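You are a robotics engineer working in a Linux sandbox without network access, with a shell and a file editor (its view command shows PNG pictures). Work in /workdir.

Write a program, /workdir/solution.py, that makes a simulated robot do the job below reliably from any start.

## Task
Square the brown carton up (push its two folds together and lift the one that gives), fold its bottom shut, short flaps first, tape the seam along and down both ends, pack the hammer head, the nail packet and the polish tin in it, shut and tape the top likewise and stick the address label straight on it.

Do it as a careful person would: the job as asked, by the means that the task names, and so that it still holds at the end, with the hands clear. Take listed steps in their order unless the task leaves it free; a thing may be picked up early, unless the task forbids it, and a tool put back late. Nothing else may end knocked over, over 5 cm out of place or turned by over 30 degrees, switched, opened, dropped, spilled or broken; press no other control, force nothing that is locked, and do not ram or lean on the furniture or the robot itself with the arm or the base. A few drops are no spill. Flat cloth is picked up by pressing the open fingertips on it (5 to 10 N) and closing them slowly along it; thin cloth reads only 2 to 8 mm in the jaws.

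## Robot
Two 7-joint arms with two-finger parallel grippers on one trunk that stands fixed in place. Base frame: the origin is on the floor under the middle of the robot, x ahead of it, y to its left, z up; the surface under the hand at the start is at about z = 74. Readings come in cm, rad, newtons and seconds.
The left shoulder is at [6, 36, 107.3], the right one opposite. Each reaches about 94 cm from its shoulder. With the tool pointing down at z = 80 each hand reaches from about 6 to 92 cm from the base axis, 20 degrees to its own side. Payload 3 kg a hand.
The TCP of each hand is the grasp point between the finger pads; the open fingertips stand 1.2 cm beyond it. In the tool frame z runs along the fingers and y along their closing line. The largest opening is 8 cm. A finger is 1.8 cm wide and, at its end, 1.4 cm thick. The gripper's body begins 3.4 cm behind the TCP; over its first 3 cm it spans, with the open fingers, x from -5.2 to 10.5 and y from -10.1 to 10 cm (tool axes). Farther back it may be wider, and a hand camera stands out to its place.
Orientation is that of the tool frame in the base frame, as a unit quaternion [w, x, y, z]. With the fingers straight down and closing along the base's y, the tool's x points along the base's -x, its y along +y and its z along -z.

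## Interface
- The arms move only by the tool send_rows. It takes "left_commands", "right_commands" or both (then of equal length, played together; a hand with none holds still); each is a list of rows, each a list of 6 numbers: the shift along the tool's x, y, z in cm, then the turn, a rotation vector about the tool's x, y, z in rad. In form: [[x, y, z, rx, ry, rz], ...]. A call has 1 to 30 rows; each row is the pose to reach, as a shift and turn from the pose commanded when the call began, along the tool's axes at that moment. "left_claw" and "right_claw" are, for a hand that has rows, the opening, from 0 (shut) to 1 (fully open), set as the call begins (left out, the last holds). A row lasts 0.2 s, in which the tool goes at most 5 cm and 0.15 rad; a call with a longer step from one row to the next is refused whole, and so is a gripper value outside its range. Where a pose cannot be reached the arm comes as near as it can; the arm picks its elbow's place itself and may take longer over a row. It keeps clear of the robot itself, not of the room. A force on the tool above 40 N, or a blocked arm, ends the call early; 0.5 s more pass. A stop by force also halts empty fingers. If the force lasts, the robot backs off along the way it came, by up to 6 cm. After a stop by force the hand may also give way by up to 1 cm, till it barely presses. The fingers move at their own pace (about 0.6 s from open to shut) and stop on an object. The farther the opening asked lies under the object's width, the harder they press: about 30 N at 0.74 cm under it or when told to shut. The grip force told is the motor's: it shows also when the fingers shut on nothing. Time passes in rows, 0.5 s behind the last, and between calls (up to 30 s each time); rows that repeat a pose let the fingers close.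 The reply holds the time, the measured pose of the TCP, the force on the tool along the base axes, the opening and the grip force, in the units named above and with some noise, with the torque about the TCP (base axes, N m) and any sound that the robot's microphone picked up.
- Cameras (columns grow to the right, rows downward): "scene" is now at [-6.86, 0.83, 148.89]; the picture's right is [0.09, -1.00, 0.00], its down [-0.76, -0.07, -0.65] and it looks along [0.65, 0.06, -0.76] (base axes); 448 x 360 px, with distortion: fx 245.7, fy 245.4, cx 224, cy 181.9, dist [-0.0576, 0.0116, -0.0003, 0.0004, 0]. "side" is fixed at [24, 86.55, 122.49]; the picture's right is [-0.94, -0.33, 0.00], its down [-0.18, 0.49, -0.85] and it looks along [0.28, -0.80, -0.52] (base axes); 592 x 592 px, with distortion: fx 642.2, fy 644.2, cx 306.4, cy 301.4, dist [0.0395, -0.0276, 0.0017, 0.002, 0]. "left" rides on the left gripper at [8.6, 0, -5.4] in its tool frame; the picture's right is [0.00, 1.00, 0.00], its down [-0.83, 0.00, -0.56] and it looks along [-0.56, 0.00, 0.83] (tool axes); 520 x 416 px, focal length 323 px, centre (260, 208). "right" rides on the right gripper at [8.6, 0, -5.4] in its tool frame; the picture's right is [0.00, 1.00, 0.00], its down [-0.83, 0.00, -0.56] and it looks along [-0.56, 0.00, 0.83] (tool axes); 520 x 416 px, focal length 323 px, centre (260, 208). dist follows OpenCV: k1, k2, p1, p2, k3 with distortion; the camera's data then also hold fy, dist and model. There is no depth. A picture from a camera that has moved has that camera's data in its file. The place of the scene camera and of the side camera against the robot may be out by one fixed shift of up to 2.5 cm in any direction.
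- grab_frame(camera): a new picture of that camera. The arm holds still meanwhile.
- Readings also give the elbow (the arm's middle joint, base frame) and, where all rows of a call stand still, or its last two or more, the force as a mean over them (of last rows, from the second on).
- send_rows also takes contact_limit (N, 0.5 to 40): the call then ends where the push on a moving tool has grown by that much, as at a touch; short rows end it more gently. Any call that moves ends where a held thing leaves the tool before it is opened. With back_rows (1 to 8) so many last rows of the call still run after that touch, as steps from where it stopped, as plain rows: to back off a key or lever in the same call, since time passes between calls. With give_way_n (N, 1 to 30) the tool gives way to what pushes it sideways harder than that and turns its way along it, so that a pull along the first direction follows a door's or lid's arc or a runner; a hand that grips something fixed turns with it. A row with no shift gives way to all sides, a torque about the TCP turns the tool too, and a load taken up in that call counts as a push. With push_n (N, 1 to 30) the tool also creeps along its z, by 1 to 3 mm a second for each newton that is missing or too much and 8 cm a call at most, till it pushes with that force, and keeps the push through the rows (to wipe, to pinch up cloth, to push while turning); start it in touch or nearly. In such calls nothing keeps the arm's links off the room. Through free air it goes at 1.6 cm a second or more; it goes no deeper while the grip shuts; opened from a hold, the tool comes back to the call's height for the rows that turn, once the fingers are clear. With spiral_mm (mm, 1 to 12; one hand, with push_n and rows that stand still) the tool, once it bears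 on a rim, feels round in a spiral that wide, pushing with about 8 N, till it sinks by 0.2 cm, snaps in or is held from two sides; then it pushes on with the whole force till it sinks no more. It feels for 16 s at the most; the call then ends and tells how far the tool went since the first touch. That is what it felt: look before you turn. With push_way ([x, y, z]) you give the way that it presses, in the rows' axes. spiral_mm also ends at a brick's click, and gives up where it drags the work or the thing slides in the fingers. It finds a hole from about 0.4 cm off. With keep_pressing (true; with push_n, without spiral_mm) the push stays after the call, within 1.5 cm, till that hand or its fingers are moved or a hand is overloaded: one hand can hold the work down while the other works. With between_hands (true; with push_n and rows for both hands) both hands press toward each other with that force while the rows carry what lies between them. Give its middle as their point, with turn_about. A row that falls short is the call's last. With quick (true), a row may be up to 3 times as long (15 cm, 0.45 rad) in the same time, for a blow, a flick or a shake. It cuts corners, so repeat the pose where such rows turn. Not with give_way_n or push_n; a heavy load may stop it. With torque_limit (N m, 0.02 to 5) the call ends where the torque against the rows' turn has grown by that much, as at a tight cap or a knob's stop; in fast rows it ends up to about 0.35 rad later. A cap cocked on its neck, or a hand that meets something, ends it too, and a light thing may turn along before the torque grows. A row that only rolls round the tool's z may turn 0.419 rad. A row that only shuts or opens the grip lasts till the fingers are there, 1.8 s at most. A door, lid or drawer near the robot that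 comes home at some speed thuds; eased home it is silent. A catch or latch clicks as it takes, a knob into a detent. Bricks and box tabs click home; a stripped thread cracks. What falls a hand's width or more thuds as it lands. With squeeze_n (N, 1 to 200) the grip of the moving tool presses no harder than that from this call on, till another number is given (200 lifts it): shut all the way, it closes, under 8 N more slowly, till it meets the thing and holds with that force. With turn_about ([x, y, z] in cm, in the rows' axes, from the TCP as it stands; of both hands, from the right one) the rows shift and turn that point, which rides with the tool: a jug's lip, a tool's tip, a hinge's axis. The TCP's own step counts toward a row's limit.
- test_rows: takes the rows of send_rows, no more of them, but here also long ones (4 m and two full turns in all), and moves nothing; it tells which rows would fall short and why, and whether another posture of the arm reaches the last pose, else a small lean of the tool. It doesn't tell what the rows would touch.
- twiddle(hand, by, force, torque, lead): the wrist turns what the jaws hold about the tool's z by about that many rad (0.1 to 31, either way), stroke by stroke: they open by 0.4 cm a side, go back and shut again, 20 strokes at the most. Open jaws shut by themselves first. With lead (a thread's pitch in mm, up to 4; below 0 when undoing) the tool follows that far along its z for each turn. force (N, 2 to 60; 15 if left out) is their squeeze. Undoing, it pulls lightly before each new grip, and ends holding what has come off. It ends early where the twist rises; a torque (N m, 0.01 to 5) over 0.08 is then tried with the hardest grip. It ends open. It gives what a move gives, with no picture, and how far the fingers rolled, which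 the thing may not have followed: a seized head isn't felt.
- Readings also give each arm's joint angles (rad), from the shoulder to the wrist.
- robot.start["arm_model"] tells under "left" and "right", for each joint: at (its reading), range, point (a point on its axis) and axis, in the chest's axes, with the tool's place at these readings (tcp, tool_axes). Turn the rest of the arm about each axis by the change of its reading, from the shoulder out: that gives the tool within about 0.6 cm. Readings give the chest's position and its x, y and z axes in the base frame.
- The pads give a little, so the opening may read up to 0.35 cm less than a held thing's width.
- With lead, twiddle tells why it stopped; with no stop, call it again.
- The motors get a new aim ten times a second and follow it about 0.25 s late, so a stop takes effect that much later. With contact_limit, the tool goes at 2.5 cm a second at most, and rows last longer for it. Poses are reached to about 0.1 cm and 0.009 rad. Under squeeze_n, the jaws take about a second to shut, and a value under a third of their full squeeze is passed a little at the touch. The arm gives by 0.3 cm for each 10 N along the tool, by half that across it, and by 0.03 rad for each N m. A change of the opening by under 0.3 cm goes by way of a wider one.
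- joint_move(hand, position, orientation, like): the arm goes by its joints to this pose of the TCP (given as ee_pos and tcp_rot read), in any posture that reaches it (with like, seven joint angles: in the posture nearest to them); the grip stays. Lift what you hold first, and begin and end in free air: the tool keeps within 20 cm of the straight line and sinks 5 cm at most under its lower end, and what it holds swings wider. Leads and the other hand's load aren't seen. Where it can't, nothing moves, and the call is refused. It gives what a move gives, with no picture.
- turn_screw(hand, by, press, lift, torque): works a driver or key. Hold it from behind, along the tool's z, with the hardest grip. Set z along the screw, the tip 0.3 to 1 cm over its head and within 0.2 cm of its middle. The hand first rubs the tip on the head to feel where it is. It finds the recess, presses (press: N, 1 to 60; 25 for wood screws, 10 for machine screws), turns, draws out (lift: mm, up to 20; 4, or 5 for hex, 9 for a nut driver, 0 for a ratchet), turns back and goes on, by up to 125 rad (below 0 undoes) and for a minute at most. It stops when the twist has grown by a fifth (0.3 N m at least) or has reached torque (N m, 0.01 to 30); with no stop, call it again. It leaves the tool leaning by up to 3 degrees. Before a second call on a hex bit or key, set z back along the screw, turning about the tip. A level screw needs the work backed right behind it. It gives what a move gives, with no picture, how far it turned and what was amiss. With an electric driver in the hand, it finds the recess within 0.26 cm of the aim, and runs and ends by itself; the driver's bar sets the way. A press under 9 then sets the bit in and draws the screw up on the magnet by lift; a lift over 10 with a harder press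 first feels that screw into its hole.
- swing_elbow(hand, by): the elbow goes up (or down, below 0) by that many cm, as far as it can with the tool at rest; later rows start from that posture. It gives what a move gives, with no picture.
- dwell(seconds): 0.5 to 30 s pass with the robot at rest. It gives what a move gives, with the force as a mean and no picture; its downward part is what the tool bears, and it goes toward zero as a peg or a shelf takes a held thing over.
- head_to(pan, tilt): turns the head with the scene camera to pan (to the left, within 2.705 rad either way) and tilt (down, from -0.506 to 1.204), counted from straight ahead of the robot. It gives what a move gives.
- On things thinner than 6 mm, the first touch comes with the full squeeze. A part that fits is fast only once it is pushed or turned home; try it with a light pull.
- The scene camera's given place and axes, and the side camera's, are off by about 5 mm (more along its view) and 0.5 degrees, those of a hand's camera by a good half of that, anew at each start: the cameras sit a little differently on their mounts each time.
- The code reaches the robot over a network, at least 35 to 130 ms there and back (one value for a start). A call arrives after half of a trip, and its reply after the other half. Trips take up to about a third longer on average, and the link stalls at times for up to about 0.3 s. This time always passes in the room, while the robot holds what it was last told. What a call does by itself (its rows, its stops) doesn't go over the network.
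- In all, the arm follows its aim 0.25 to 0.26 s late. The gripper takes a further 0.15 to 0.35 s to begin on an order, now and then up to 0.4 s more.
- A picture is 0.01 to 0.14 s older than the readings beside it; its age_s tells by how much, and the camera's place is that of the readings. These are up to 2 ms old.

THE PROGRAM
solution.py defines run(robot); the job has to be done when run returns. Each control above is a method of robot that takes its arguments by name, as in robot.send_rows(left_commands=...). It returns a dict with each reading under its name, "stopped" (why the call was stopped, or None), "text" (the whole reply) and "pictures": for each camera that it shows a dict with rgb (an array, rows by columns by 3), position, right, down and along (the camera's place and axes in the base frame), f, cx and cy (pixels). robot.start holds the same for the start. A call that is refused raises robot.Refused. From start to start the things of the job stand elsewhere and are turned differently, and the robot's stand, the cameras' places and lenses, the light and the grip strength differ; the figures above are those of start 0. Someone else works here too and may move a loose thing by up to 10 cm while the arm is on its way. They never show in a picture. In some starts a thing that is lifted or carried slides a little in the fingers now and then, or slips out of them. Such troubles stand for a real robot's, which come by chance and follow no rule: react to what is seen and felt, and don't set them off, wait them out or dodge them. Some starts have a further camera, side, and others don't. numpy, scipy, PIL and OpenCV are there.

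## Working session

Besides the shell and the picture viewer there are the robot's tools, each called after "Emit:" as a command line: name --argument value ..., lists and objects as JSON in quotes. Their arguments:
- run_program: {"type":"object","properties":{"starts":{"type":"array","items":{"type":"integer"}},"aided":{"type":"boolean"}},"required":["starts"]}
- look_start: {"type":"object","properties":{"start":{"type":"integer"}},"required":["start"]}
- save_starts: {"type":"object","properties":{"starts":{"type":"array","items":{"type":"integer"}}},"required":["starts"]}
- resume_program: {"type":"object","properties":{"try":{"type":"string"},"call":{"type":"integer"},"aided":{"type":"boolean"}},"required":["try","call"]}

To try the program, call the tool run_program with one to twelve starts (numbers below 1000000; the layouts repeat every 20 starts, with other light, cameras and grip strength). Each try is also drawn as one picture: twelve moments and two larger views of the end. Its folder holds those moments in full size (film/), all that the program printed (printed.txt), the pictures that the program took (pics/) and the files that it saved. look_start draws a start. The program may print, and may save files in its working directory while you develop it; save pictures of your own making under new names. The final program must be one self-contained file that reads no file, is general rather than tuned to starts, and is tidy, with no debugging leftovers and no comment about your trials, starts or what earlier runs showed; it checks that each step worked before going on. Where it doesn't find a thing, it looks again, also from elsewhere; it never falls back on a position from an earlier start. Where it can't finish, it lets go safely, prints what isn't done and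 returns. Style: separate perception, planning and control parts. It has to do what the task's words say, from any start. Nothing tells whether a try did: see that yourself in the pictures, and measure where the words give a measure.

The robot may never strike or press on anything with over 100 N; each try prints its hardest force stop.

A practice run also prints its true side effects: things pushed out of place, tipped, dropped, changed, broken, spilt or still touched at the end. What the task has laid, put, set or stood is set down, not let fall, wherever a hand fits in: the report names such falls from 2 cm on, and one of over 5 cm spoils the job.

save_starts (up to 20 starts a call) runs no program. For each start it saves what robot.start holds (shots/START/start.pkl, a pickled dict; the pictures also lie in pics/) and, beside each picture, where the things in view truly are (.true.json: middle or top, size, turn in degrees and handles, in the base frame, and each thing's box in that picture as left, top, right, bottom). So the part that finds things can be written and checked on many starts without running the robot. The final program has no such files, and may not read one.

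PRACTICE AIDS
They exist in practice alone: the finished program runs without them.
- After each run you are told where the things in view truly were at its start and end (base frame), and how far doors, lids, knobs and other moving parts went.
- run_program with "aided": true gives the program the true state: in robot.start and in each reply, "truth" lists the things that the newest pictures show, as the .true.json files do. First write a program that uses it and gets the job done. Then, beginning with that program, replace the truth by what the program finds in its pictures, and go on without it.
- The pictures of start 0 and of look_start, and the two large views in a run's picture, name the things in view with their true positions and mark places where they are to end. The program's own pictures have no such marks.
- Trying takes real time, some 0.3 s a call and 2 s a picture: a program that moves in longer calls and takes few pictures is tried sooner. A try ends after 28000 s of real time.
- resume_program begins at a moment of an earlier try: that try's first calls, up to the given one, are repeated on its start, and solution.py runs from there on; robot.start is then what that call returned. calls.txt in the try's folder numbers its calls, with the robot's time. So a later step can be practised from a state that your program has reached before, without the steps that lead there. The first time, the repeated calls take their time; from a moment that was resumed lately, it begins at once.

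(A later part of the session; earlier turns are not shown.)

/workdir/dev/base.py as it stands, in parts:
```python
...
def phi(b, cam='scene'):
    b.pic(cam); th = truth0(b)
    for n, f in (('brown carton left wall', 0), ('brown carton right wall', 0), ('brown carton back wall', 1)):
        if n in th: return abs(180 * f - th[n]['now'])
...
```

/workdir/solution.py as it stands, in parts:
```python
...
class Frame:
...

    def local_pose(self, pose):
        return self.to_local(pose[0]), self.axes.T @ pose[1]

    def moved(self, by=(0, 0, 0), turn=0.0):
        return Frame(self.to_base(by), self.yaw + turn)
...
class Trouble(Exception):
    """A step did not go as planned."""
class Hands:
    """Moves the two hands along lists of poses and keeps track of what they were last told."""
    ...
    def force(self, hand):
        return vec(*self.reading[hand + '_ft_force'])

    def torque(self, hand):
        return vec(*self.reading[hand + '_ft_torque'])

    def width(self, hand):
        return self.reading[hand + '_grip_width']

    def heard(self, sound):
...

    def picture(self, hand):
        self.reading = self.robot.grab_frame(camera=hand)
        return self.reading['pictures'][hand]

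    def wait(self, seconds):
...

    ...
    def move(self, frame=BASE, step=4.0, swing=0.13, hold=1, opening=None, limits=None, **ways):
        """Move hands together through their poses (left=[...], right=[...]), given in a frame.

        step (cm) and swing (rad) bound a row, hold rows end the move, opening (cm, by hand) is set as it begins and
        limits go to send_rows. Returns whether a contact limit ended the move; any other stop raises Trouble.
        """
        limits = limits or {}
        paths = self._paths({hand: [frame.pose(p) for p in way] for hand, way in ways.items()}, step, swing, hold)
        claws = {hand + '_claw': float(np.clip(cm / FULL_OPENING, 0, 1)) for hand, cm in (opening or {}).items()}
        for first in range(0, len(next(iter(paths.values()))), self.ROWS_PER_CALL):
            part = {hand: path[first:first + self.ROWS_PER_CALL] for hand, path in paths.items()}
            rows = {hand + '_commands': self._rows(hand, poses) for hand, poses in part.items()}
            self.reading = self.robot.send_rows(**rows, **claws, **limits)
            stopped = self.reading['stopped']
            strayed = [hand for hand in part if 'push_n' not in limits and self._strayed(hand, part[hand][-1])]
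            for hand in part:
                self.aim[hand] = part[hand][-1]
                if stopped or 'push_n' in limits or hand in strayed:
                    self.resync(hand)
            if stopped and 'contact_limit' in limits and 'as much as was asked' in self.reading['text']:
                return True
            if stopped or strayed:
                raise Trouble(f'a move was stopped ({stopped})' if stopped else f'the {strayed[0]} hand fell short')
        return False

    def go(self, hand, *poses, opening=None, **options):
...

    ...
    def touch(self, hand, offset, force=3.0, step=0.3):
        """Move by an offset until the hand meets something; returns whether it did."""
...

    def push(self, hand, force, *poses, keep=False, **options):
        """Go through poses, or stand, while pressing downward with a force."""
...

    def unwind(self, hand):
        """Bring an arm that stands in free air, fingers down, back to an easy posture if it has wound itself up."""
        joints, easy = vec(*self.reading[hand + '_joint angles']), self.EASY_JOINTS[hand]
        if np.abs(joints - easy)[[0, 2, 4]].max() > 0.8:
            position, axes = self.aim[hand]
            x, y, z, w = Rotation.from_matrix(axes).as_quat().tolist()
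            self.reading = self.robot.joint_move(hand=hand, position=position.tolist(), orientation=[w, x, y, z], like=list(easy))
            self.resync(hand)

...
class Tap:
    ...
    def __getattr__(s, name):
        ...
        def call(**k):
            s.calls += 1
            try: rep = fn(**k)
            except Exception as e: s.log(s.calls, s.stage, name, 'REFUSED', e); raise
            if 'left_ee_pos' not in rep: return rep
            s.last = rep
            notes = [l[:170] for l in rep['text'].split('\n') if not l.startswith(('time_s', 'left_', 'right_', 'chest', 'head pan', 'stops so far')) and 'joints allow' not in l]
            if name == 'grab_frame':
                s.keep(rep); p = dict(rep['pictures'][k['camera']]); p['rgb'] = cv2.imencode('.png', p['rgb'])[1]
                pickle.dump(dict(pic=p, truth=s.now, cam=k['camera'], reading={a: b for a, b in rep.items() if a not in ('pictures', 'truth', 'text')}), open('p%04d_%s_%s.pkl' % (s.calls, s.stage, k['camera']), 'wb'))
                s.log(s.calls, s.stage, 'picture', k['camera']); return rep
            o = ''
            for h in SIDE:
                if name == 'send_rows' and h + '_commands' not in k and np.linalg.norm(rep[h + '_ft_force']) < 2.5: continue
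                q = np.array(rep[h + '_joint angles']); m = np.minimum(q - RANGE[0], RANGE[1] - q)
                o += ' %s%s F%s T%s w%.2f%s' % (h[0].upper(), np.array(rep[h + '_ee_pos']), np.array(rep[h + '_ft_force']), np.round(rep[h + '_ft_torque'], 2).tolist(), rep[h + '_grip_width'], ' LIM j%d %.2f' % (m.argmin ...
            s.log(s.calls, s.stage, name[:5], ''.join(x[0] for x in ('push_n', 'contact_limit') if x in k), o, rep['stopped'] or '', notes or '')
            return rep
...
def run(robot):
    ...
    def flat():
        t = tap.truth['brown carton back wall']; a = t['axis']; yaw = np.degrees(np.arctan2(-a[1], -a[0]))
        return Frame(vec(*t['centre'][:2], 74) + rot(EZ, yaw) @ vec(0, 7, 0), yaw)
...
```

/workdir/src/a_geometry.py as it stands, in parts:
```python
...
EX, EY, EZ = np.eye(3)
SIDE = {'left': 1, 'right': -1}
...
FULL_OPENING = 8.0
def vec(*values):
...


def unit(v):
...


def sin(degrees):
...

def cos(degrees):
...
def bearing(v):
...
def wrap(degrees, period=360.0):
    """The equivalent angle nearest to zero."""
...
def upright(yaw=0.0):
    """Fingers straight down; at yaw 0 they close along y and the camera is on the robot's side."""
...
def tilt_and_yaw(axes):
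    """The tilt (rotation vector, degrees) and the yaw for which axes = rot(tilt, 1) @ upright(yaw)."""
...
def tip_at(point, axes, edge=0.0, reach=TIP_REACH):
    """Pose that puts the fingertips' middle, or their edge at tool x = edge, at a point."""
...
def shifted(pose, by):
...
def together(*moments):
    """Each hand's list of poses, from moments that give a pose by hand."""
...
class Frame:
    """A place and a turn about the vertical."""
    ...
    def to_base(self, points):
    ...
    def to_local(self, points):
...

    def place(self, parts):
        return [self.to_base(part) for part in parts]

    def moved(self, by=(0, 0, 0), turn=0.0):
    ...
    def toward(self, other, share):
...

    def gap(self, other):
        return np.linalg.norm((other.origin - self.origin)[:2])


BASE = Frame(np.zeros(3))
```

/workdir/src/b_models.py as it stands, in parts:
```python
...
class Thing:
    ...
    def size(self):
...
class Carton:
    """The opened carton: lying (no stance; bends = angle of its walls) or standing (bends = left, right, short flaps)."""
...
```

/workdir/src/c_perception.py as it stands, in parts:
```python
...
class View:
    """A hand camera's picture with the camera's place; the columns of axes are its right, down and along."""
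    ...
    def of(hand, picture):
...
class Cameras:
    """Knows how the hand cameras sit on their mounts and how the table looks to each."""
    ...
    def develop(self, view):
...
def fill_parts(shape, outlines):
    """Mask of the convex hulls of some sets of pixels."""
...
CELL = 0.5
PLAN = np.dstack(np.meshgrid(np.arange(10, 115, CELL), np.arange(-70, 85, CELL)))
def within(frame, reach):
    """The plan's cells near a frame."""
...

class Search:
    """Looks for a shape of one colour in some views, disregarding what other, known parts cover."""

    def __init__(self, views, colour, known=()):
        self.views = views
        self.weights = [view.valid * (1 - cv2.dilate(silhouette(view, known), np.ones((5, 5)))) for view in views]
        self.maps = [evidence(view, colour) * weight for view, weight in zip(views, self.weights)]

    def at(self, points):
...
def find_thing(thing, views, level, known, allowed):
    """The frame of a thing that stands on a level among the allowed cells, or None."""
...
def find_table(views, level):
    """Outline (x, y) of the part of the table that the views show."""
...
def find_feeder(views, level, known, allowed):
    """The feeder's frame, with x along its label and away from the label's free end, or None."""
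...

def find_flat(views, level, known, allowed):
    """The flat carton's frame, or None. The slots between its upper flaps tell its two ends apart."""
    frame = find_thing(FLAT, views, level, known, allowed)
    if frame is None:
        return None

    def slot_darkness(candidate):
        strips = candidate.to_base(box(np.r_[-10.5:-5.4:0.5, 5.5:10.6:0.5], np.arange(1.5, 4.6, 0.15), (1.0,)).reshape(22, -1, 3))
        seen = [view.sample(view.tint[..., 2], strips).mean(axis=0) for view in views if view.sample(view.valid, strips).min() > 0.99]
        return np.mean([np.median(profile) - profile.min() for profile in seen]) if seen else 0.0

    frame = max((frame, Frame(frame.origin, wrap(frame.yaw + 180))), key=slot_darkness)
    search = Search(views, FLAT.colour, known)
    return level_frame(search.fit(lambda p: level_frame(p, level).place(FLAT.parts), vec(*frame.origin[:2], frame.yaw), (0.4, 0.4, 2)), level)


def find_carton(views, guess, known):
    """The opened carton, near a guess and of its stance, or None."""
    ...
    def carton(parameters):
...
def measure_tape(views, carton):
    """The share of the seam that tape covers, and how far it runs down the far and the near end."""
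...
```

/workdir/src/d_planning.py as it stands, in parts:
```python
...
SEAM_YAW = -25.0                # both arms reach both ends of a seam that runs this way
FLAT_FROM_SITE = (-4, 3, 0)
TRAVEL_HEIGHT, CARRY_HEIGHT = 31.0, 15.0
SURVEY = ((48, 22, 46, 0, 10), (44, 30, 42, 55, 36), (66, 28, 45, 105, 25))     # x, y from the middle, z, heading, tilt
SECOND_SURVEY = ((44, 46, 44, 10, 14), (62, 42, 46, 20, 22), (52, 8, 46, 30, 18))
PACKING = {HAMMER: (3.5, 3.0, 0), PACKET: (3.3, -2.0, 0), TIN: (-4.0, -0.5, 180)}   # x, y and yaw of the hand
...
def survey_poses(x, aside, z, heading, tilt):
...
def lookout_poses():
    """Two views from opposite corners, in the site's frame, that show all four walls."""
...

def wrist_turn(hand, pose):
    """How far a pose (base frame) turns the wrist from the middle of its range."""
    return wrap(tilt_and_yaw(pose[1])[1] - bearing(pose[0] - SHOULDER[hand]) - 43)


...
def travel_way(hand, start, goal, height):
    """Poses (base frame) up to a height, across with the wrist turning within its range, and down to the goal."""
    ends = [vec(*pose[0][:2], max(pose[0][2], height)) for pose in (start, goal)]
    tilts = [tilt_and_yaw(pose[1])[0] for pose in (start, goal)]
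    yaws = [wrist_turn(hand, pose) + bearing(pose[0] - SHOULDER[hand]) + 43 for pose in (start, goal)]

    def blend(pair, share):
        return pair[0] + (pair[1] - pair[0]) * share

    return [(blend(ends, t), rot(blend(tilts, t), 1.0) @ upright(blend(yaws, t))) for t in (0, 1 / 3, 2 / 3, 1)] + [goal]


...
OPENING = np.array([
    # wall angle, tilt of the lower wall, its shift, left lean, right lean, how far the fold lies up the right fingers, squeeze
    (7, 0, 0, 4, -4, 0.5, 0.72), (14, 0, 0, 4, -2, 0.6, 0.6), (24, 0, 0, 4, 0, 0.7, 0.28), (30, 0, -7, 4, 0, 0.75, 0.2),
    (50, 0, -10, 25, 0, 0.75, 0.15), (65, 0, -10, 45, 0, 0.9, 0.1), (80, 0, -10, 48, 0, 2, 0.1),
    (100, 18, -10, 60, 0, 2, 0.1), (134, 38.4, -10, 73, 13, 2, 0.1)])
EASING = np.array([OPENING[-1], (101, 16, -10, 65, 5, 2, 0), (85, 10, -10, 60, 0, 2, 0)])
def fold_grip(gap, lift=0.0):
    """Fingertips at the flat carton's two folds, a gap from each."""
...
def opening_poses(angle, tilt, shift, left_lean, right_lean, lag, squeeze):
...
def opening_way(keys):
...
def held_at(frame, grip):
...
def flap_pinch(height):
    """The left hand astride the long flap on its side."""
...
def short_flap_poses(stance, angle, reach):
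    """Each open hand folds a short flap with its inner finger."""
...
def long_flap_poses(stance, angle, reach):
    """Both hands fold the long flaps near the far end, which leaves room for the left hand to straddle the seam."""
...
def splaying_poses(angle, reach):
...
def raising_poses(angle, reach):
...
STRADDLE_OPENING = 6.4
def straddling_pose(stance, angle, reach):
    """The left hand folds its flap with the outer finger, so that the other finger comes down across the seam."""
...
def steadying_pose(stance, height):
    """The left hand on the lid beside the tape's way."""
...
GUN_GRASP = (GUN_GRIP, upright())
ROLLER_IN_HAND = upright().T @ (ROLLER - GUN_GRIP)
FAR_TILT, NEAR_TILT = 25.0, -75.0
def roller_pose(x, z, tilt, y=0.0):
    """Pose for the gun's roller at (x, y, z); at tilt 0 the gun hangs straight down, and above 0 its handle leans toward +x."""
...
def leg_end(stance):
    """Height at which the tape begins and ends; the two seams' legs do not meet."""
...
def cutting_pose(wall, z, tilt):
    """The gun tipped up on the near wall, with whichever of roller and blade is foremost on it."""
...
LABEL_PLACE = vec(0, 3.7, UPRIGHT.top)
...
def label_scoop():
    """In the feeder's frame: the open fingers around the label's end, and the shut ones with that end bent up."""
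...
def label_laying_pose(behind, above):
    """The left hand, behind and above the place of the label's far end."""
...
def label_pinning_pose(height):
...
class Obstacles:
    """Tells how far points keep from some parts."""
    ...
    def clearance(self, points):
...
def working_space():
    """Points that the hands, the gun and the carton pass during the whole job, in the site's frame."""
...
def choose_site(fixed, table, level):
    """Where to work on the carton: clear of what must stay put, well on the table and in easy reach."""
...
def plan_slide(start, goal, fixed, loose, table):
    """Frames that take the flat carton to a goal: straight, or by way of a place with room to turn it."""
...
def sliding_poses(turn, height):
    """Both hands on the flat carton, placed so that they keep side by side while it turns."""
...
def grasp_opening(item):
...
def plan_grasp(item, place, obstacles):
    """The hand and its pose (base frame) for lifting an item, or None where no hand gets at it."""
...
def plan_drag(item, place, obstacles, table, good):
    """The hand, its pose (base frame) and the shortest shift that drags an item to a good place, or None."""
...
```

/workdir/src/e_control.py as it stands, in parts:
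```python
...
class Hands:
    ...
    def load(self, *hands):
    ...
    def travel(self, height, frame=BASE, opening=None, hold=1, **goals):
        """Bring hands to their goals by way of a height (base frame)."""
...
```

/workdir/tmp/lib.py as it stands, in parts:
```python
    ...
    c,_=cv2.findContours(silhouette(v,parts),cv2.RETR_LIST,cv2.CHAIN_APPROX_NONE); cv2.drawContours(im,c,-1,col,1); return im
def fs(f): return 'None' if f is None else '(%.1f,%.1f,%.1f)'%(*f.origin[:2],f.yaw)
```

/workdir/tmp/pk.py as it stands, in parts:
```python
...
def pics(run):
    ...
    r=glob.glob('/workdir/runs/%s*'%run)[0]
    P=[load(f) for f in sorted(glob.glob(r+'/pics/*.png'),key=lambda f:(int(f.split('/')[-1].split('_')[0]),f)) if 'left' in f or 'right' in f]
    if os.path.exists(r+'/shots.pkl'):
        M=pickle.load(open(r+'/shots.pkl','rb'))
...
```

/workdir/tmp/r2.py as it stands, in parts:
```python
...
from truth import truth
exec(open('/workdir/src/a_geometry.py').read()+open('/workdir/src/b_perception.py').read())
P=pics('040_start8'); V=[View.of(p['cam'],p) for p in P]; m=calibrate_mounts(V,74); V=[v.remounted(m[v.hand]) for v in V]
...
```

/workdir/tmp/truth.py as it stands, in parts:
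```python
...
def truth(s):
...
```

```bash
cd /workdir; python - <<'E'
import re
def sub(f,a,b,n=1):
    s=open(f).read(); assert s.count(a)>=1,(f,a); open(f,'w').write(s.replace(a,b) if n==0 else s.replace(a,b,n))
sub('src/d_planning.py','''def wrist_turn(hand, pose):
    """How far a pose (base frame) turns the wrist from the middle of its range."""
    return wrap(tilt_and_yaw(pose[1])[1] - bearing(pose[0] - SHOULDER[hand]) - 43)
''','''def easiest_yaw(hand, pose):
    """The yaw at which the wrist is in the middle of its range, for a pose's place and tilt (base frame)."""
    return bearing(pose[0] - SHOULDER[hand]) + np.interp(np.linalg.norm(tilt_and_yaw(pose[1])[0]), (20, 55), (43, -10))


def wrist_turn(hand, pose):
    return wrap(tilt_and_yaw(pose[1])[1] - easiest_yaw(hand, pose))
''')
sub('src/d_planning.py',"yaws = [wrist_turn(hand, pose) + bearing(pose[0] - SHOULDER[hand]) + 43 for","yaws = [easiest_yaw(hand, pose) + wrist_turn(hand, pose) for")
sub('src/a_geometry.py','''    def place(self, parts):''','''    def local_pose(self, pose):
        return self.to_local(pose[0]), self.axes.T @ pose[1]

    def place(self, parts):''')
sub('src/a_geometry.py','''    def gap(self, other):''','''    def nearest_turn(self, other, period):
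        """This frame, turned by whole periods to come nearest to another."""
        return Frame(self.origin, other.yaw + wrap(self.yaw - other.yaw, period))

    def gap(self, other):''')
sub('src/c_perception.py','''def find_flat(views, level, known, allowed):
    """The flat carton's frame, or None. The slots between its upper flaps tell its two ends apart."""''','''def find_flat(views, level, known, allowed, last=None):
    """The flat carton's frame, or None. Its last frame, or else the slots between its upper flaps, tell its ends apart."""''')
sub('src/c_perception.py',"    frame = max((frame,","    frame = frame.nearest_turn(last, 180) if last else max((frame,")
sub('src/c_perception.py','''class Search:''','''def on_table(table):
    """The plan's cells inside the table's outline."""
    return fill_parts(PLAN.shape[:2], [(table[:, 0] - PLAN[0, 0]) / CELL]) > 0


class Search:''')
E
cat > src/f_job.py <<'E'


# ======================================================================================================
# The job
# ======================================================================================================

def check(condition, complaint):
    if not condition:
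        raise Trouble(complaint)


class Job:
    """The steps of the job, each of which looks first, acts and then checks its result."""

    def __init__(self, robot):
        self.hands = Hands(robot)
        self.first_views = [View.of(hand, picture) for hand, picture in robot.start['pictures'].items() if hand in SIDE]
        self.cameras = self.table = self.site = self.carton = None
        self.places = {}        # the frame of each thing that lies on the table
        self.held = None        # the hand that carries something and the pose in which it took it

    def steps(self):
        return [('find the things', self.survey),
                ('lay the flat carton in a free place', self.lay_out),
                ('square the carton up', self.square_up),
                ('stand the carton on its top', self.stand_up),
                ('fold the short bottom flaps', self.fold_short_flaps),
                ('turn the seam into reach', self.spin),
                ('shut and tape the bottom', self.shut_and_tape),
                ('turn the carton upright', self.overturn),
                ('spread the long top flaps', self.splay),
                *[(f'pack the {item.name}', lambda item=item: self.pack(item)) for item in ITEMS],
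                ('fold the short top flaps', self.fold_short_flaps),
                ('shut and tape the top', self.shut_and_tape),
                ('stick the label on', self.label)]

    # ---- looking

    @property
    def height(self):
        return TABLE_HEIGHT + TRAVEL_HEIGHT

    def view(self, hand):
        return self.cameras.develop(self.hands.view(hand))

    def parts(self, *leaving_out):
        """The parts of all that is on the table, but for some things."""
        parts = [part for thing, place in self.places.items() if thing not in leaving_out for part in place.place(thing.bulk)]
        return parts + (self.carton.bulk if self.carton and FLAT not in leaving_out else [])

    def photograph(self, viewpoints):
        views = []
        for numbers in viewpoints:
            self.hands.travel(self.height, BASE.moved(TABLE_HEIGHT * EZ), FULL_OPENING, hold=3, **survey_poses(*numbers))
            views += [self.hands.view(hand) for hand in SIDE]
        return views

    def find(self, thing, views, reach=None):
        """Look for a thing in some views, within a reach of its last place or anywhere, and note where it is."""
        allowed = on_table(self.table) & (within(self.places[thing], reach) if reach else True)
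        arguments = (views, TABLE_HEIGHT, self.parts(thing), allowed)
        found = (find_feeder(*arguments) if thing is FEEDER else find_flat(*arguments, self.places.get(FLAT)) if thing is FLAT
                 else find_thing(thing, *arguments))
        if found:
            self.places[thing] = found
        return found

    def find_again(self, thing, views):
        """Look for a thing near its last place, and then all over the table."""
        found = self.find(thing, views, 14)
        for viewpoints in (SURVEY, SECOND_SURVEY):
            if not found and not self.pinning:
                views = views + [self.cameras.develop(view) for view in self.photograph(viewpoints)]
                found = self.find(thing, views)
        check(found, f'the {thing.name} is not to be seen')
        return found

    def look_out(self):
        """Views from two opposite corners of the site."""
        self.hands.travel(self.height, self.site, FULL_OPENING, hold=3, **lookout_poses())
        for hand in SIDE:
            self.hands.unwind(hand)
        return [self.view(hand) for hand in SIDE]

    def look_at_carton(self):
        views = self.look_out()
        found = find_carton(views, self.carton, ())
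        if not found:
            views += [self.cameras.develop(view) for view in self.photograph(SURVEY)]
            found = find_carton(views, self.carton, ())
        check(found, 'the carton does not look as it should')
        self.carton = found
        return views

    def survey(self):
        views, wanted = list(self.first_views), (LEAFLET, FEEDER, GUN, FLAT, TIN, PACKET, HAMMER)
        for viewpoints in (SURVEY, SECOND_SURVEY):
            views += self.photograph(viewpoints)
            self.cameras, self.places = Cameras(views, TABLE_HEIGHT), {}
            developed = [self.cameras.develop(view) for view in views]
            self.table = find_table(developed, TABLE_HEIGHT)
            missing = [thing.name for thing in wanted if not self.find(thing, developed)]
            if not missing:
                break
        check(not missing, 'not found: ' + ', '.join(missing))
        self.site = choose_site(self.parts(FLAT, *ITEMS), self.table, TABLE_HEIGHT)

    # ---- handling loose things

    pinning = False

    def make_way(self, hand, goal):
        """Park the other hand if it stands near the way to a goal."""
        other, = set(SIDE) - {hand}
        if not self.pinning and SIDE[hand] * (goal[0] - self.hands.aim[other][0])[1] < 34:
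            self.hands.travel(self.height, **{other: (vec(44, 54 * SIDE[other], self.height + 4), upright())})

    def approach(self, thing, plan, height=13.0):
        """Bring a hand over a thing until it has seen it stay in place. plan() gives the hand, its pose and maybe more."""
        for _ in range(4):
            hand, pose, *more = plan()
            before = self.places[thing]
            self.make_way(hand, pose)
            over = shifted(pose, height * EZ)
            self.hands.travel(self.height, opening=FULL_OPENING, hold=3, **{hand: over})
            now = self.find_again(thing, [self.view(hand)]).nearest_turn(before, min(thing.period, 180) if thing in ITEMS else 360)
            if before.gap(now) < 1.2 and abs(now.yaw - before.yaw) < 10 and np.allclose(self.hands.aim[hand][0], over[0], atol=1):
                return hand, now.pose(before.local_pose(pose)), *more
        raise Trouble(f'the {thing.name} does not stay in one place')

    def take(self, thing, hand, pose, width, opening):
        self.hands.go(hand, shifted(pose, 4.5 * EZ), opening=opening)
        check(not self.hands.touch(hand, pose, 6, step=0.6), f'the fingers met something beside the {thing.name}')
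        self.hands.grip(hand, 0)
        check(abs(self.hands.width(hand) - width) < 0.6, f'the {thing.name} is not in the fingers')
        self.held = hand, pose

    def set_down(self, hand, pose):
        """Lower what a hand holds until it, or the hand, is borne, and let go."""
        self.hands.touch(hand, shifted(pose, -1.5 * EZ), 3)
        self.hands.grip(hand, self.hands.width(hand) + 1.2, 4)
        self.held = None
        self.hands.shift(hand, 14 * EZ)

    def put_back(self):
        hand, pose = self.held
        self.hands.go(hand, shifted(pose, 18 * EZ), shifted(pose, 2.5 * EZ), hold=3)
        self.set_down(hand, pose)

    def drag(self, item, good):
        """Drag an item under the fingertips to a good place."""
        def plan():
            found = plan_drag(item, self.places[item], Obstacles(self.parts(item)), self.table, good)
            check(found, f'there is no free place for the {item.name}')
            return found

        hand, pose, shift = self.approach(item, plan)
        self.hands.go(hand, shifted(pose, 0.8 * EZ), opening=0)
        self.hands.push(8, **{hand: []})
        self.hands.push(8, step=1.0, hold=2, **{hand: [shifted(self.hands.aim[hand], shift)]})
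        self.hands.shift(hand, 3 * EZ, 13 * EZ)
        self.hands.grip(hand, FULL_OPENING)
        self.places[item] = Frame(self.places[item].origin + shift, self.places[item].yaw)
        self.find_again(item, [self.view(hand)])

    def clear_away(self, space):
        """Drag the items out of a space (points)."""
        def room(item, place):
            return Obstacles(place.place(item.parts)).clearance(space)

        for _ in range(6):
            in_the_way = [item for item in ITEMS if item in self.places and room(item, self.places[item]) < 1.0]
            if not in_the_way:
                return
            item = min(in_the_way, key=lambda item: -self.places[item].gap(self.site))
            fixed = Obstacles(self.parts(FLAT, item))
            self.drag(item, lambda place: room(item, place) > 2.2 and plan_grasp(item, place, fixed))
        raise Trouble('the items stay in the way')

    # ---- squaring up

    def lay_out(self):
        goal = self.site.moved(FLAT_FROM_SITE)
        for attempt in range(4):
            flat = self.places[FLAT]
            end = Frame(goal.origin, flat.yaw - np.clip(flat.yaw, -95, 95))
            way, swept = plan_slide(flat, end, self.parts(FLAT, *ITEMS), self.parts(FLAT, LEAFLET, FEEDER, GUN), self.table)
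            self.clear_away(np.vstack([swept, self.site.to_base(working_space())]))
            self.find_again(FLAT, self.look_out())
            if self.places[FLAT].gap(goal) < 1.0 and abs(self.places[FLAT].yaw) < 3:
                return
            if self.places[FLAT].gap(flat) < 1.2:
                self.slide(self.places[FLAT], way)
                self.find_again(FLAT, self.look_out())
                if self.places[FLAT].gap(goal) < 1.0 and abs(self.places[FLAT].yaw) < 3:
                    return
        raise Trouble('the flat carton did not follow the fingers')

    def slide(self, flat, way):
        hands = self.hands
        hands.travel(self.height, flat, 2.5, **sliding_poses(way[-1].yaw - flat.yaw, 2.2))
        hands.push(8, left=[], right=[])
        for first in range(0, len(way), 20):
            grip, part = {hand: flat.local_pose(hands.aim[hand]) for hand in SIDE}, way[first:first + 20]
            hands.push(8, step=2.0, swing=0.1, hold=2, **together(*[held_at(frame, grip) for frame in part]))
            flat = self.places[FLAT] = part[-1]

    def square_up(self):
        """Push the folds together, lift the right one, and bend the walls past square, since they spring back."""
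        hands, flat = self.hands, self.places[FLAT]
        hands.travel(self.height, flat, FULL_OPENING, **fold_grip(1.5, 0.8))
        hands.push(4, left=[], right=[])
        flat = flat.moved(EZ * np.mean([flat.to_local(hands.pose(hand)[0])[2] - pose[0][2] + (0.2 if hand == 'left' else 0.35)
                                        for hand, pose in fold_grip(0).items()]))
        hands.move(flat, step=0.4, **together(fold_grip(1.5), fold_grip(0.5)))
        hands.move(flat, step=0.15, hold=3, **together(fold_grip(-0.3)))
        check(3 < hands.load('left', 'right') < 22, 'the folds are not between the fingers')
        hands.shift('right', 1.2 * EZ, step=0.3)
        hands.move(flat, step=0.15, hold=3, **together(opening_poses(*OPENING[0])))
        hands.move(flat, hold=3, **opening_way(OPENING[:3]))
        check(1.5 < hands.load('left', 'right') < 18, 'the fold did not give')
        del self.places[FLAT]
        self.carton = Carton(flat.moved((0, -3, 0)), (88,))
        hands.move(flat, hold=3, **opening_way(OPENING[2:]))
        hands.wait(25)
        hands.move(flat, hold=3, **opening_way(EASING))
        hands.move(step=0.6, **{hand: [shifted(hands.aim[hand], flat.axes @ by)] for hand, by in (('left', (0, 5, 3)), ('right', (0, -6, 0)))})
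        self.look_at_carton()
        check(72 < self.carton.bends[0] < 105, 'the carton is not square')

    def turn_over(self, grip, start, end, heights, opening):
        """Squeeze the carton between the hands, turn it as grip says at some heights and set it down; start and end lie at its middle."""
        hands, squeeze = self.hands, -0.24
        hands.travel(self.height, start, opening, **grip(0, 3))
        hands.move(start, step=0.8, **together(grip(0, 1)))
        hands.move(start, step=0.3, hold=3, **together(grip(0, squeeze)))
        check(2.5 < hands.load('left', 'right') < 20, 'the carton is not between the hands')
        frames = [start.toward(end, share) for share in np.linspace(0, 1, len(heights))]
        hands.move(step=1.5, swing=0.1, hold=2, **together(*[
            held_at(Frame(vec(*frame.origin[:2], TABLE_HEIGHT + height), frame.yaw), grip(share, squeeze))
            for frame, share, height in zip(frames, np.linspace(0, 1, len(heights)), heights)]))
        hands.move(end.moved(EZ), step=1.5, **together(grip(1, squeeze)))
        hands.move(end, step=0.4, hold=2, **together(grip(1, squeeze)))
        hands.move(end, step=0.6, **together(grip(1, 1), grip(1, 4)))

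    def stand_up(self):
        shares = np.linspace(0, 1, 10)
        self.turn_over(standing_grip, self.carton.frame.moved(FLANK * EZ), self.site.moved(BOTTOM_UP.middle * EZ),
                       FLANK + 1 + 4.3 * shares + 3 * sin(180 * shares), 4.4)
        self.carton = Carton(self.site.moved(turn=-90), (0, 0, 0), BOTTOM_UP)
        self.look_at_carton()

    def overturn(self):
        end = self.site.moved(turn=SEAM_YAW)
        self.turn_over(overturning_grip, self.carton.frame.moved(BOTTOM_UP.middle * EZ), end.moved((UPRIGHT.middle + 0.1) * EZ),
                       17.5 - 2.5 * np.linspace(0, 1, 17) ** 3, 5.6)
        self.carton = Carton(end, (0, 0, 0), UPRIGHT)
        self.look_at_carton()

    # ---- folding

    def sweep(self, poses, *keys, **options):
        """Move through poses(angle, reach) for some (angle, reach) keys."""
        return self.hands.move(self.carton.frame, step=1.0, hold=2, **options, **together(*[poses(*key) for key in keys]))

    def fold_short_flaps(self):
        """Bend the short flaps far past level and hold them, so that they stay level when let go."""
        def poses(angle, reach):
            return short_flap_poses(self.carton.stance, angle, reach)

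        self.hands.travel(self.height, self.carton.frame, FULL_OPENING, **poses(-25, 5.5))
        self.sweep(poses, (0, 5), (30, 4.5), (60, 4), (90, 3.3), (110, 3.2), (128, 3.2))
        for angle in range(136, 169, 8):
            self.sweep(poses, (angle, 3.2))
            if self.hands.load('left', 'right') > 12:
                break
        self.hands.wait(15 if angle > 160 else 90)
        self.sweep(poses, (110, 3), (70, 3), (30, 5))
        self.carton = replace(self.carton, bends=self.carton.bends[:2] + (90,))
        self.look_at_carton()

    def spin(self):
        """Turn the carton on the table by one of its long flaps."""
        hands, start, end = self.hands, self.carton.frame, self.site.moved(turn=SEAM_YAW)
        hands.travel(self.height, start, 4, left=flap_pinch(10))
        check(not hands.touch('left', flap_pinch(5.1), 4, start), 'the fingers met the flap')
        hands.grip('left', 0)
        check(0.1 < hands.width('left') < 1, 'the flap is not in the fingers')
        hands.go('left', *[start.toward(end, share).pose(flap_pinch(5.1)) for share in np.linspace(0, 1, 9)], swing=0.08, hold=2)
        hands.grip('left', 3.2, 4)
        self.carton = replace(self.carton, frame=end)
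        self.look_at_carton()
        check(abs(self.carton.frame.yaw - end.yaw) < 10, 'the carton did not turn with its flap')

    def splay(self):
        """Bend the long flaps outward until they stay level, so that a hand can reach deep into the carton."""
        self.hands.travel(self.height, self.carton.frame, 4, **splaying_poses(10, 9))
        self.sweep(splaying_poses, (10, 6), (-10, 5.5), (-30, 5), *[(angle, 4.2) for angle in range(-50, -156, -15)])
        self.hands.wait(10)
        self.sweep(splaying_poses, *[(angle, 4.5) for angle in range(-140, -49, 15)], (-40, 9))
        self.carton = replace(self.carton, bends=(-92, -92, 0))
        self.look_at_carton()
        check(max(self.carton.bends[:2]) < -70, 'the long flaps did not stay spread')

    def raise_long_flaps(self):
        start = min(self.carton.bends[:2]) - 14
        self.hands.travel(self.height, self.carton.frame, 4, **raising_poses(start, 10))
        self.sweep(raising_poses, (start, 6.2), *[(angle, np.interp(angle, (-75, 10), (6.2, 5))) for angle in np.linspace(start, 10, 7)])
        self.hands.wait(8)
        self.sweep(raising_poses, (-15, 5.5), (-35, 6), (-50, 9))
        self.carton = replace(self.carton, bends=(-22, -22, 90))
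        self.look_at_carton()

    def shut_long_flaps(self):
        """Fold both long flaps, and end with the left hand pressing on both, astride the seam."""
        hands, frame, stance = self.hands, self.carton.frame, self.carton.stance

        def both(angle, reach):
            return long_flap_poses(stance, angle, reach)

        def left(angle, reach):
            return {'left': both(angle, reach)['left']}

        def straddle(angle, reach):
            return {'left': straddling_pose(stance, angle, reach)}

        start = min(*self.carton.bends[:2], 0) - 22
        hands.travel(self.height, frame, 1.0, **both(start, 9))
        self.sweep(both, (start, 5.5))
        jammed = self.sweep(both, (-10, 5.5), (15, 5), (30, 5), (45, 5), (60, 5), (75, 4.6), limits={'contact_limit': 16})
        check(not jammed, 'the long flaps catch on the short ones')
        self.sweep(both, (85, 4.2), (93, 4))
        hands.wait(10)
        self.sweep(left, (60, 5), (30, 5), (0, 6), (-10, 8))
        hands.travel(frame.origin[2] + stance.top + 10, frame, STRADDLE_OPENING, **straddle(-10, 8))
        self.sweep(straddle, (-5, 6), (20, 5.2), (40, 5), (60, 4.5), (75, 4.2), (88, 3.8))
        hands.push(18, keep=True, left=[])
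        self.pinning = True
        check(abs(frame.to_local(hands.pose('left')[0])[2] - straddle(90, 3.8)['left'][0][2]) < 0.7, 'the long flaps do not lie flat')
        hands.shift('right', (1, -1, 3), (3, -8, 8), frame=frame)
        self.carton = replace(self.carton, bends=(90, 90, 90))

    # ---- taping

    def roller(self):
        """Where the right hand means the gun's roller to be, in the carton's frame."""
        position, axes = self.carton.frame.local_pose(self.hands.aim['right'])
        return position + axes @ ROLLER_IN_HAND

    def roll(self, *keys, force=None, way=None, **options):
        """Take the roller through (x, z, tilt) keys, pressing along a way if a force is given."""
        poses, frame = [roller_pose(*key) for key in keys], self.carton.frame
        if force:
            return self.hands.push(force, unit(way), frame, **{'step': 0.5, 'hold': 3, **options}, right=poses)
        return self.hands.go('right', *poses, frame=frame, **{'step': 0.4, 'swing': 0.05, 'hold': 4, **options})

    def tape_far_end(self):
        """Press the roller on the far wall, roll it up and take it over the edge."""
        hands, frame, top, low = self.hands, self.carton.frame, self.carton.stance.top, leg_end(self.carton.stance)
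        wanted, give = 5.2, 0.15

        def pressure():
            return (frame.axes.T @ hands.force('right'))[0]

        x = END + ROLLER_RADIUS
        self.roll((x + 3, top + 3, FAR_TILT, -12), (x + 3, top + 1, FAR_TILT), (x + 1.5, low, FAR_TILT), step=4, swing=0.12)
        x -= wanted * give
        for z, tilt in ((low, FAR_TILT), (low + 2, FAR_TILT), (top - 0.6, FAR_TILT), (top - 0.6, -5)):
            for _ in range(4):
                self.roll((x, z, tilt))
                if abs(pressure() - wanted) < 0.9:
                    break
                x += np.clip((pressure() - wanted) * give, -0.6, 0.6)
            check(2.5 < pressure() < 9, 'the roller does not bear on the far wall')
        self.roll((x, top + 0.6, -5), (x - 0.3, top + 1.3, -5), (END - 0.4, top + 1.6, -5))
        for _ in range(3):
            if pressure() > 2.5:
                self.roll((END - 0.4, self.roller()[2] + 0.4, -5))

    def tape_seam(self):
        hands, frame, stance = self.hands, self.carton.frame, self.carton.stance
        for x in (END - 0.4, 7.5, 5):
            self.roll((x, self.roller()[2], -5), force=8, way=-EZ)
        hands.shift('left', (-1, 0, 3), (-3, 8, 5), frame=frame, step=2)
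        hands.go('left', shifted(steadying_pose(stance, 4), (-3, 4, 0)), steadying_pose(stance, 2), steadying_pose(stance, 0.4), frame=frame, step=2)
        hands.push(15, keep=True, left=[])
        for x, tilt in ((-3, -20), (0.4 - END, -35)):
            self.roll((x, self.roller()[2], tilt), force=8, way=-EZ)

    def tape_near_end(self):
        """Roll round the near edge and down the wall, and tip the gun up until its blade cuts the tape."""
        edge, low = self.roller()[2] - 1.0, leg_end(self.carton.stance)
        self.roll(*[(-END - sin(angle), edge + cos(angle), np.interp(angle, (0, 90), (-38, NEAR_TILT))) for angle in range(0, 91, 15)],
                  force=6, way=EX - EZ, step=0.15)
        for z in (self.carton.stance.top - 0.8, low + 1.5, low):
            self.roll((self.roller()[0], z, NEAR_TILT), force=5, way=EX, step=0.3)
        wall = self.roller()[0] + ROLLER_RADIUS
        for tilt in (-55, -45, -41, -38, -35, -32):
            self.hands.go('right', cutting_pose(wall, low, tilt), frame=self.carton.frame, step=0.5, swing=0.05, hold=2)
            if self.hands.heard('snap'):
                break
        check(self.hands.heard('snap'), 'the tape was not cut')
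        top = self.carton.stance.top
        self.roll((wall - 4.5, low, tilt), (wall - 4.5, top + 3, -35), (-6, top + 3, -35, -14), step=3, swing=0.12, hold=1)

    def shut_and_tape(self):
        if min(self.carton.bends[:2]) < -50:
            self.raise_long_flaps()
        self.shut_long_flaps()
        hand, pose = self.approach(GUN, lambda: ('right', self.places[GUN].pose(GUN_GRASP)), 17)
        self.take(GUN, hand, pose, GUN_HANDLE, 4.8)
        self.hands.shift(hand, 2 * EZ, (10 + self.carton.stance.top) * EZ)
        self.tape_far_end()
        self.tape_seam()
        self.tape_near_end()
        self.put_back()
        self.hands.shift('left', (0, 2, 4), frame=self.carton.frame)
        self.pinning = False
        seam, legs = measure_tape(self.look_at_carton(), self.carton)
        self.note('tape', seam, legs)
        check(seam > 0.9 and min(legs) > 3, 'the tape does not run along the seam and down both ends')

    def note(self, *what):
        pass

    # ---- packing

    def pack(self, item):
        hands, frame = self.hands, self.carton.frame

        def grasp(place):
            return plan_grasp(item, place, Obstacles(self.parts(item)))

        def plan():
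            found = grasp(self.places[item])
            check(found, f'no hand gets at the {item.name}')
            return found

        if not grasp(self.places[item]):
            self.drag(item, grasp)
        hand, pose = self.approach(item, plan)
        self.take(item, hand, pose, item.size[1], grasp_opening(item))
        x, y, yaw = PACKING[item]
        aside = frame.to_local(pose[0])[1]
        height = CARRY_HEIGHT if abs(aside) > 15 else CARRY_HEIGHT + 7
        hands.travel(TABLE_HEIGHT + height, frame, **{hand: (vec(x, np.sign(aside) * 16, height), upright(yaw))})
        hands.go(hand, *[(vec(x, y, z), upright(yaw)) for z in (height, UPRIGHT.top - 1)], frame=frame, step=3, hold=3)
        check(abs(hands.width(hand) - item.size[1]) < 0.6, f'the {item.name} slipped out')
        self.set_down(hand, frame.pose((vec(x, y, UPRIGHT.top - 3), upright(yaw))))
        del self.places[item]
        hands.shift(hand, 6 * EZ, opening=FULL_OPENING, hold=3)
        self.view(hand)
        self.look_at_carton()

    # ---- labelling

    def label(self):
        hands = self.hands
        hand, _ = self.approach(FEEDER, lambda: ('left', self.places[FEEDER].pose((vec(-4, 0, FEEDER_TOP), upright()))), 11)
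        feeder, frame = self.places[FEEDER], self.carton.frame
        around, held = label_scoop()
        hands.travel(TABLE_HEIGHT + 20, feeder, 2.2, left=shifted(around, (-3.5, 0, 0)))
        hands.go('left', around, frame=feeder, step=0.8, hold=2)
        hands.go('left', around, held, frame=feeder, step=0.35, hold=4, opening=0)
        hands.shift('left', (0.3, 0, 2), (1.5, 0, 5), (2, 0, 10), frame=feeder, step=0.5, hold=2)
        self.view('left')
        hands.travel(TABLE_HEIGHT + 22, frame, left=label_laying_pose(5.9, 8))
        hands.go('left', *[label_laying_pose(*key) for key in ((6.3, 5.8), (7.2, 4.5), (7.8, 3.5))], frame=frame, step=0.4, hold=2)
        self.view('left')
        self.view('right')
        hands.travel(self.height, frame, 0, right=shifted(label_pinning_pose(5), (0, -2, 0)))
        hands.go('right', label_pinning_pose(0.8), frame=frame, step=1.5)
        hands.push(6, keep=True, right=[])
        hands.grip('left', 1.6, 4)
        hands.shift('left', (-1, 0.5, 0), (-2.5, 1.5, 0), (-4, 4, 1), frame=frame, step=0.4)
        hands.shift('right', 4 * EZ, step=1.5)
        hands.travel(self.height, self.site, FULL_OPENING, left=lookout_poses()['left'])
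        for x in (3.3, 1.1, -1.1, -3.3):
            hands.travel(frame.origin[2] + UPRIGHT.top + 5, frame, 1.6, right=tip_at(LABEL_PLACE + vec(x, 0, 0.6), upright()))
            hands.push(6, right=[])
        views = self.look_at_carton()
        frame = self.carton.frame
        label = find_thing(LABEL, views, frame.origin[2] + UPRIGHT.top, (), within(frame, 11))
        check(label, 'the label is not on the carton')
        self.note('label', frame.to_local(label.origin), wrap(label.yaw - frame.yaw, 180))
        check(abs(wrap(label.yaw - frame.yaw, 180)) < 5, 'the label is not straight')

    # ---- giving up a step

    def let_go(self):
        """Put back what a hand still carries and draw both hands out of the work."""
        hands = self.hands
        if self.held and hands.width(self.held[0]) > 1:
            hands.shift(self.held[0], 12 * EZ, step=2)
            self.put_back()
        self.held, self.pinning = None, False
        hands.move(step=1.0, **{hand: [shifted(hands.aim[hand], -4 * hands.aim[hand][1][:, 2])] for hand in SIDE})


def run(robot):
    job = Job(robot)
    steps = job.steps()
    for done, (name, step) in enumerate(steps):
        for _ in range(3):
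            try:
                step()
                break
            except (Trouble, robot.Refused) as trouble:
                print(f'Trying to {name}: {trouble}.')
                job.let_go()
        else:
            print('Not done: ' + '; '.join(name for name, _ in steps[done:]) + '.')
            return
E
cat > src/dev.py <<'E'


# ---------------- dev harness (not part of the final file) ----------------
import pickle, base64, time, traceback, zlib
np.set_printoptions(precision=1, suppress=True, linewidth=200)
RANGE = np.array([[-2.9, -1.76, -2.9, 0.07, -2.9, -0.6, -3.6], [2.9, 1.76, 2.9, 3.07, 2.9, 3.1, 2.1]])
THINGS = {t.name: t for t in (HAMMER, PACKET, TIN, GUN, FEEDER, LABEL, LEAFLET, FLAT)}
def fs(f): return 'None' if f is None else '(%.1f,%.1f,%.1f)' % (*f.origin[:2], f.yaw)
class Tap:
    def __init__(s, robot, calls=0):
        s.r = robot; s.start = dict(robot.start); s.start.setdefault('pictures', {}); s.Refused = robot.Refused; s.calls = calls; s.stage = '-'; s.f = open('log.txt', 'w')
        s.truth = {}; s.shots = []; s.now = {}; s.job = None
    def log(s, *a): print(*a, file=s.f, flush=True)
    def __getattr__(s, name):
        fn = getattr(s.r, name)
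        def call(**k):
            s.calls += 1
            try: rep = fn(**k)
            except Exception as e: s.log(s.calls, s.stage, name, 'REFUSED', e); raise
            if name == 'grab_frame':
                T = rep.get('truth') or []; T = T['things'] if isinstance(T, dict) else T
                s.now = {t['name']: t for t in T}; s.truth.update(s.now)
                s.shots.append(dict(call=s.calls, stage=s.stage, truth=s.now, state=pack_state(s.job))); pickle.dump(s.shots, open('shots.pkl', 'wb'))
                s.log(s.calls, s.stage, 'picture', k['camera']); return rep
            if 'left_ee_pos' not in rep: return rep
            notes = [l[:150] for l in rep['text'].split('\n') if not l.startswith(('time_s', 'left_', 'right_', 'chest', 'head pan', 'stops so far')) and 'joints allow' not in l]
            o = ''; K = s.job.carton.frame if s.job.carton else Frame(vec(0, 0, 74))
            for h in SIDE:
                if name == 'send_rows' and h + '_commands' not in k and np.linalg.norm(rep[h + '_ft_force']) < 2.5: continue
                q = np.array(rep[h + '_joint angles']); m = np.minimum(q - RANGE[0], RANGE[1] - q)
                o += ' %s%s F%s T%.2f w%.2f%s' % (h[0].upper(), K.to_local(rep[h + '_ee_pos']), K.axes.T @ rep[h + '_ft_force'], np.linalg.norm(rep[h + '_ft_torque']), rep[h + '_grip_width'], ' LIM%s' % q if m.min() < 0.12 else '')
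            s.log(s.calls, s.stage, name[:4], ''.join(x[0] for x in ('push_n', 'contact_limit') if x in k), o.replace('[ ', '[').replace('  ', ' '), rep['stopped'] or '', notes or '')
            return rep
        return call
    def angles(s):
        return ' '.join(sorted('%s=%.0f' % (''.join(w[0] for w in n.split()[2:]), t['now']) for n, t in s.truth.items() if 'now' in t))
    def true_carton(s):
        T = s.now
        for p, q in (('brown carton', 'brown carton back wall'), ('brown carton left wall', 'brown carton right wall')):
            if p in T and q in T:
                a, b = vec(*T[p]['centre']), vec(*T[q]['centre']); return '(%.1f,%.1f,%.1f)' % (*((a + b) / 2)[:2], wrap(bearing(a - b) + (90 if p == 'brown carton' else 0) + 45, 180) - 45)
def pack_state(j):
    f = lambda F: F and (F.origin.tolist(), float(F.yaw))
    if j.cameras is None: return None
    return dict(mounts={h: m.tolist() for h, m in j.cameras.mounts.items()}, colour={h: m.tolist() for h, m in j.cameras.table_colour.items()}, table=None if j.table is None else j.table.tolist(), site=f(j.site),
                places={t.name: f(F) for t, F in j.places.items()}, carton=j.carton and (f(j.carton.frame), [float(b) for b in j.carton.bends], j.carton.stance and j.carton.stance.middle))
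def unpack_state(j, S):
    f = lambda F: F and Frame(vec(*F[0]), F[1])
    j.cameras = Cameras.__new__(Cameras); j.cameras.mounts = {h: vec(*m) for h, m in S['mounts'].items()}; j.cameras.table_colour = {h: np.float32(m) for h, m in S['colour'].items()}
    j.table = S['table'] and np.float32(S['table']); j.site = f(S['site']); j.places = {THINGS[n]: f(F) for n, F in S['places'].items()}
    c = S['carton']; j.carton = c and Carton(f(c[0]), tuple(c[1]), {None: None, BOTTOM_UP.middle: BOTTOM_UP, UPRIGHT.middle: UPRIGHT}[c[2]])
class DevJob(Job):
    def note(s, *a): s.tap.log('   NOTE', *a); print(*a)
    def find(s, thing, views, reach=None):
        r = super().find(thing, views, reach); T = [t for n, t in s.tap.truth.items() if n.endswith(thing.name)]
        s.tap.log('   found', thing.name, fs(r), [(t['centre'][:2], t['yaw'], t.get('tilt')) for t in T] if thing is not FLAT else ''); return r
    def look_at_carton(s):
        try: return super().look_at_carton()
        finally: s.tap.log('   carton', fs(s.carton.frame), np.round(s.carton.bends), 'true', s.tap.true_carton(), s.tap.angles())
def run(robot):
    tap = Tap(robot, RESUME['call'] if RESUME else 0); job = tap.job = DevJob(tap); job.tap = tap; states = {}
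    if RESUME: unpack_state(job, RESUME['state'])
    steps = job.steps()
    for k, (name, step) in enumerate(steps):
        if k < (RESUME['step'] if RESUME else 0) or k > LAST: continue
        tap.stage = 's%d' % k; tap.log('==', k, name, 'site', fs(job.site)); states[k] = dict(step=k, call=tap.calls, state=pack_state(job)); pickle.dump(states, open('states.pkl', 'wb'))
        for attempt in range(TRIES):
            try:
                step(); break
            except (Trouble, robot.Refused) as trouble:
                print('call %d, %s: %s' % (tap.calls, name, str(trouble)[:200])); tap.log('   TROUBLE', trouble, [f.name for f in traceback.extract_tb(trouble.__traceback__)][1:])
                if attempt == TRIES - 1: return
                job.let_go()
    states[k + 1] = dict(step=k + 1, call=tap.calls, state=pack_state(job)); pickle.dump(states, open('states.pkl', 'wb')); print('done', tap.calls)
E
cat > build.py <<'E'
"""python build.py final | dev [tries=N] [last=K] [from=RUN:STEP]"""
import sys, glob, pickle
src = ''.join(open(f).read() for f in sorted(glob.glob('/workdir/src/[a-f]_*.py')))
if sys.argv[1] == 'dev':
    o = dict(a.split('=') for a in sys.argv[2:]); R = None
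    if 'from' in o:
        run, step = o['from'].split(':'); R = pickle.load(open(glob.glob('/workdir/runs/%s*' % run)[0] + '/states.pkl', 'rb'))[int(step)]
        print('resume', glob.glob('/workdir/runs/%s*' % run)[0].split('/')[-1], 'call', R['call'])
    src += open('/workdir/src/dev.py').read() + '\nTRIES, LAST, RESUME = %s, %s, %r\n' % (o.get('tries', 1), o.get('last', 99), R)
open('/workdir/solution.py', 'w').write(src); compile(src, 'solution.py', 'exec')
E
python build.py dev; python -m pyflakes solution.py 2>&1 | head
```

```text
python3.13: No module named pyflakes
```

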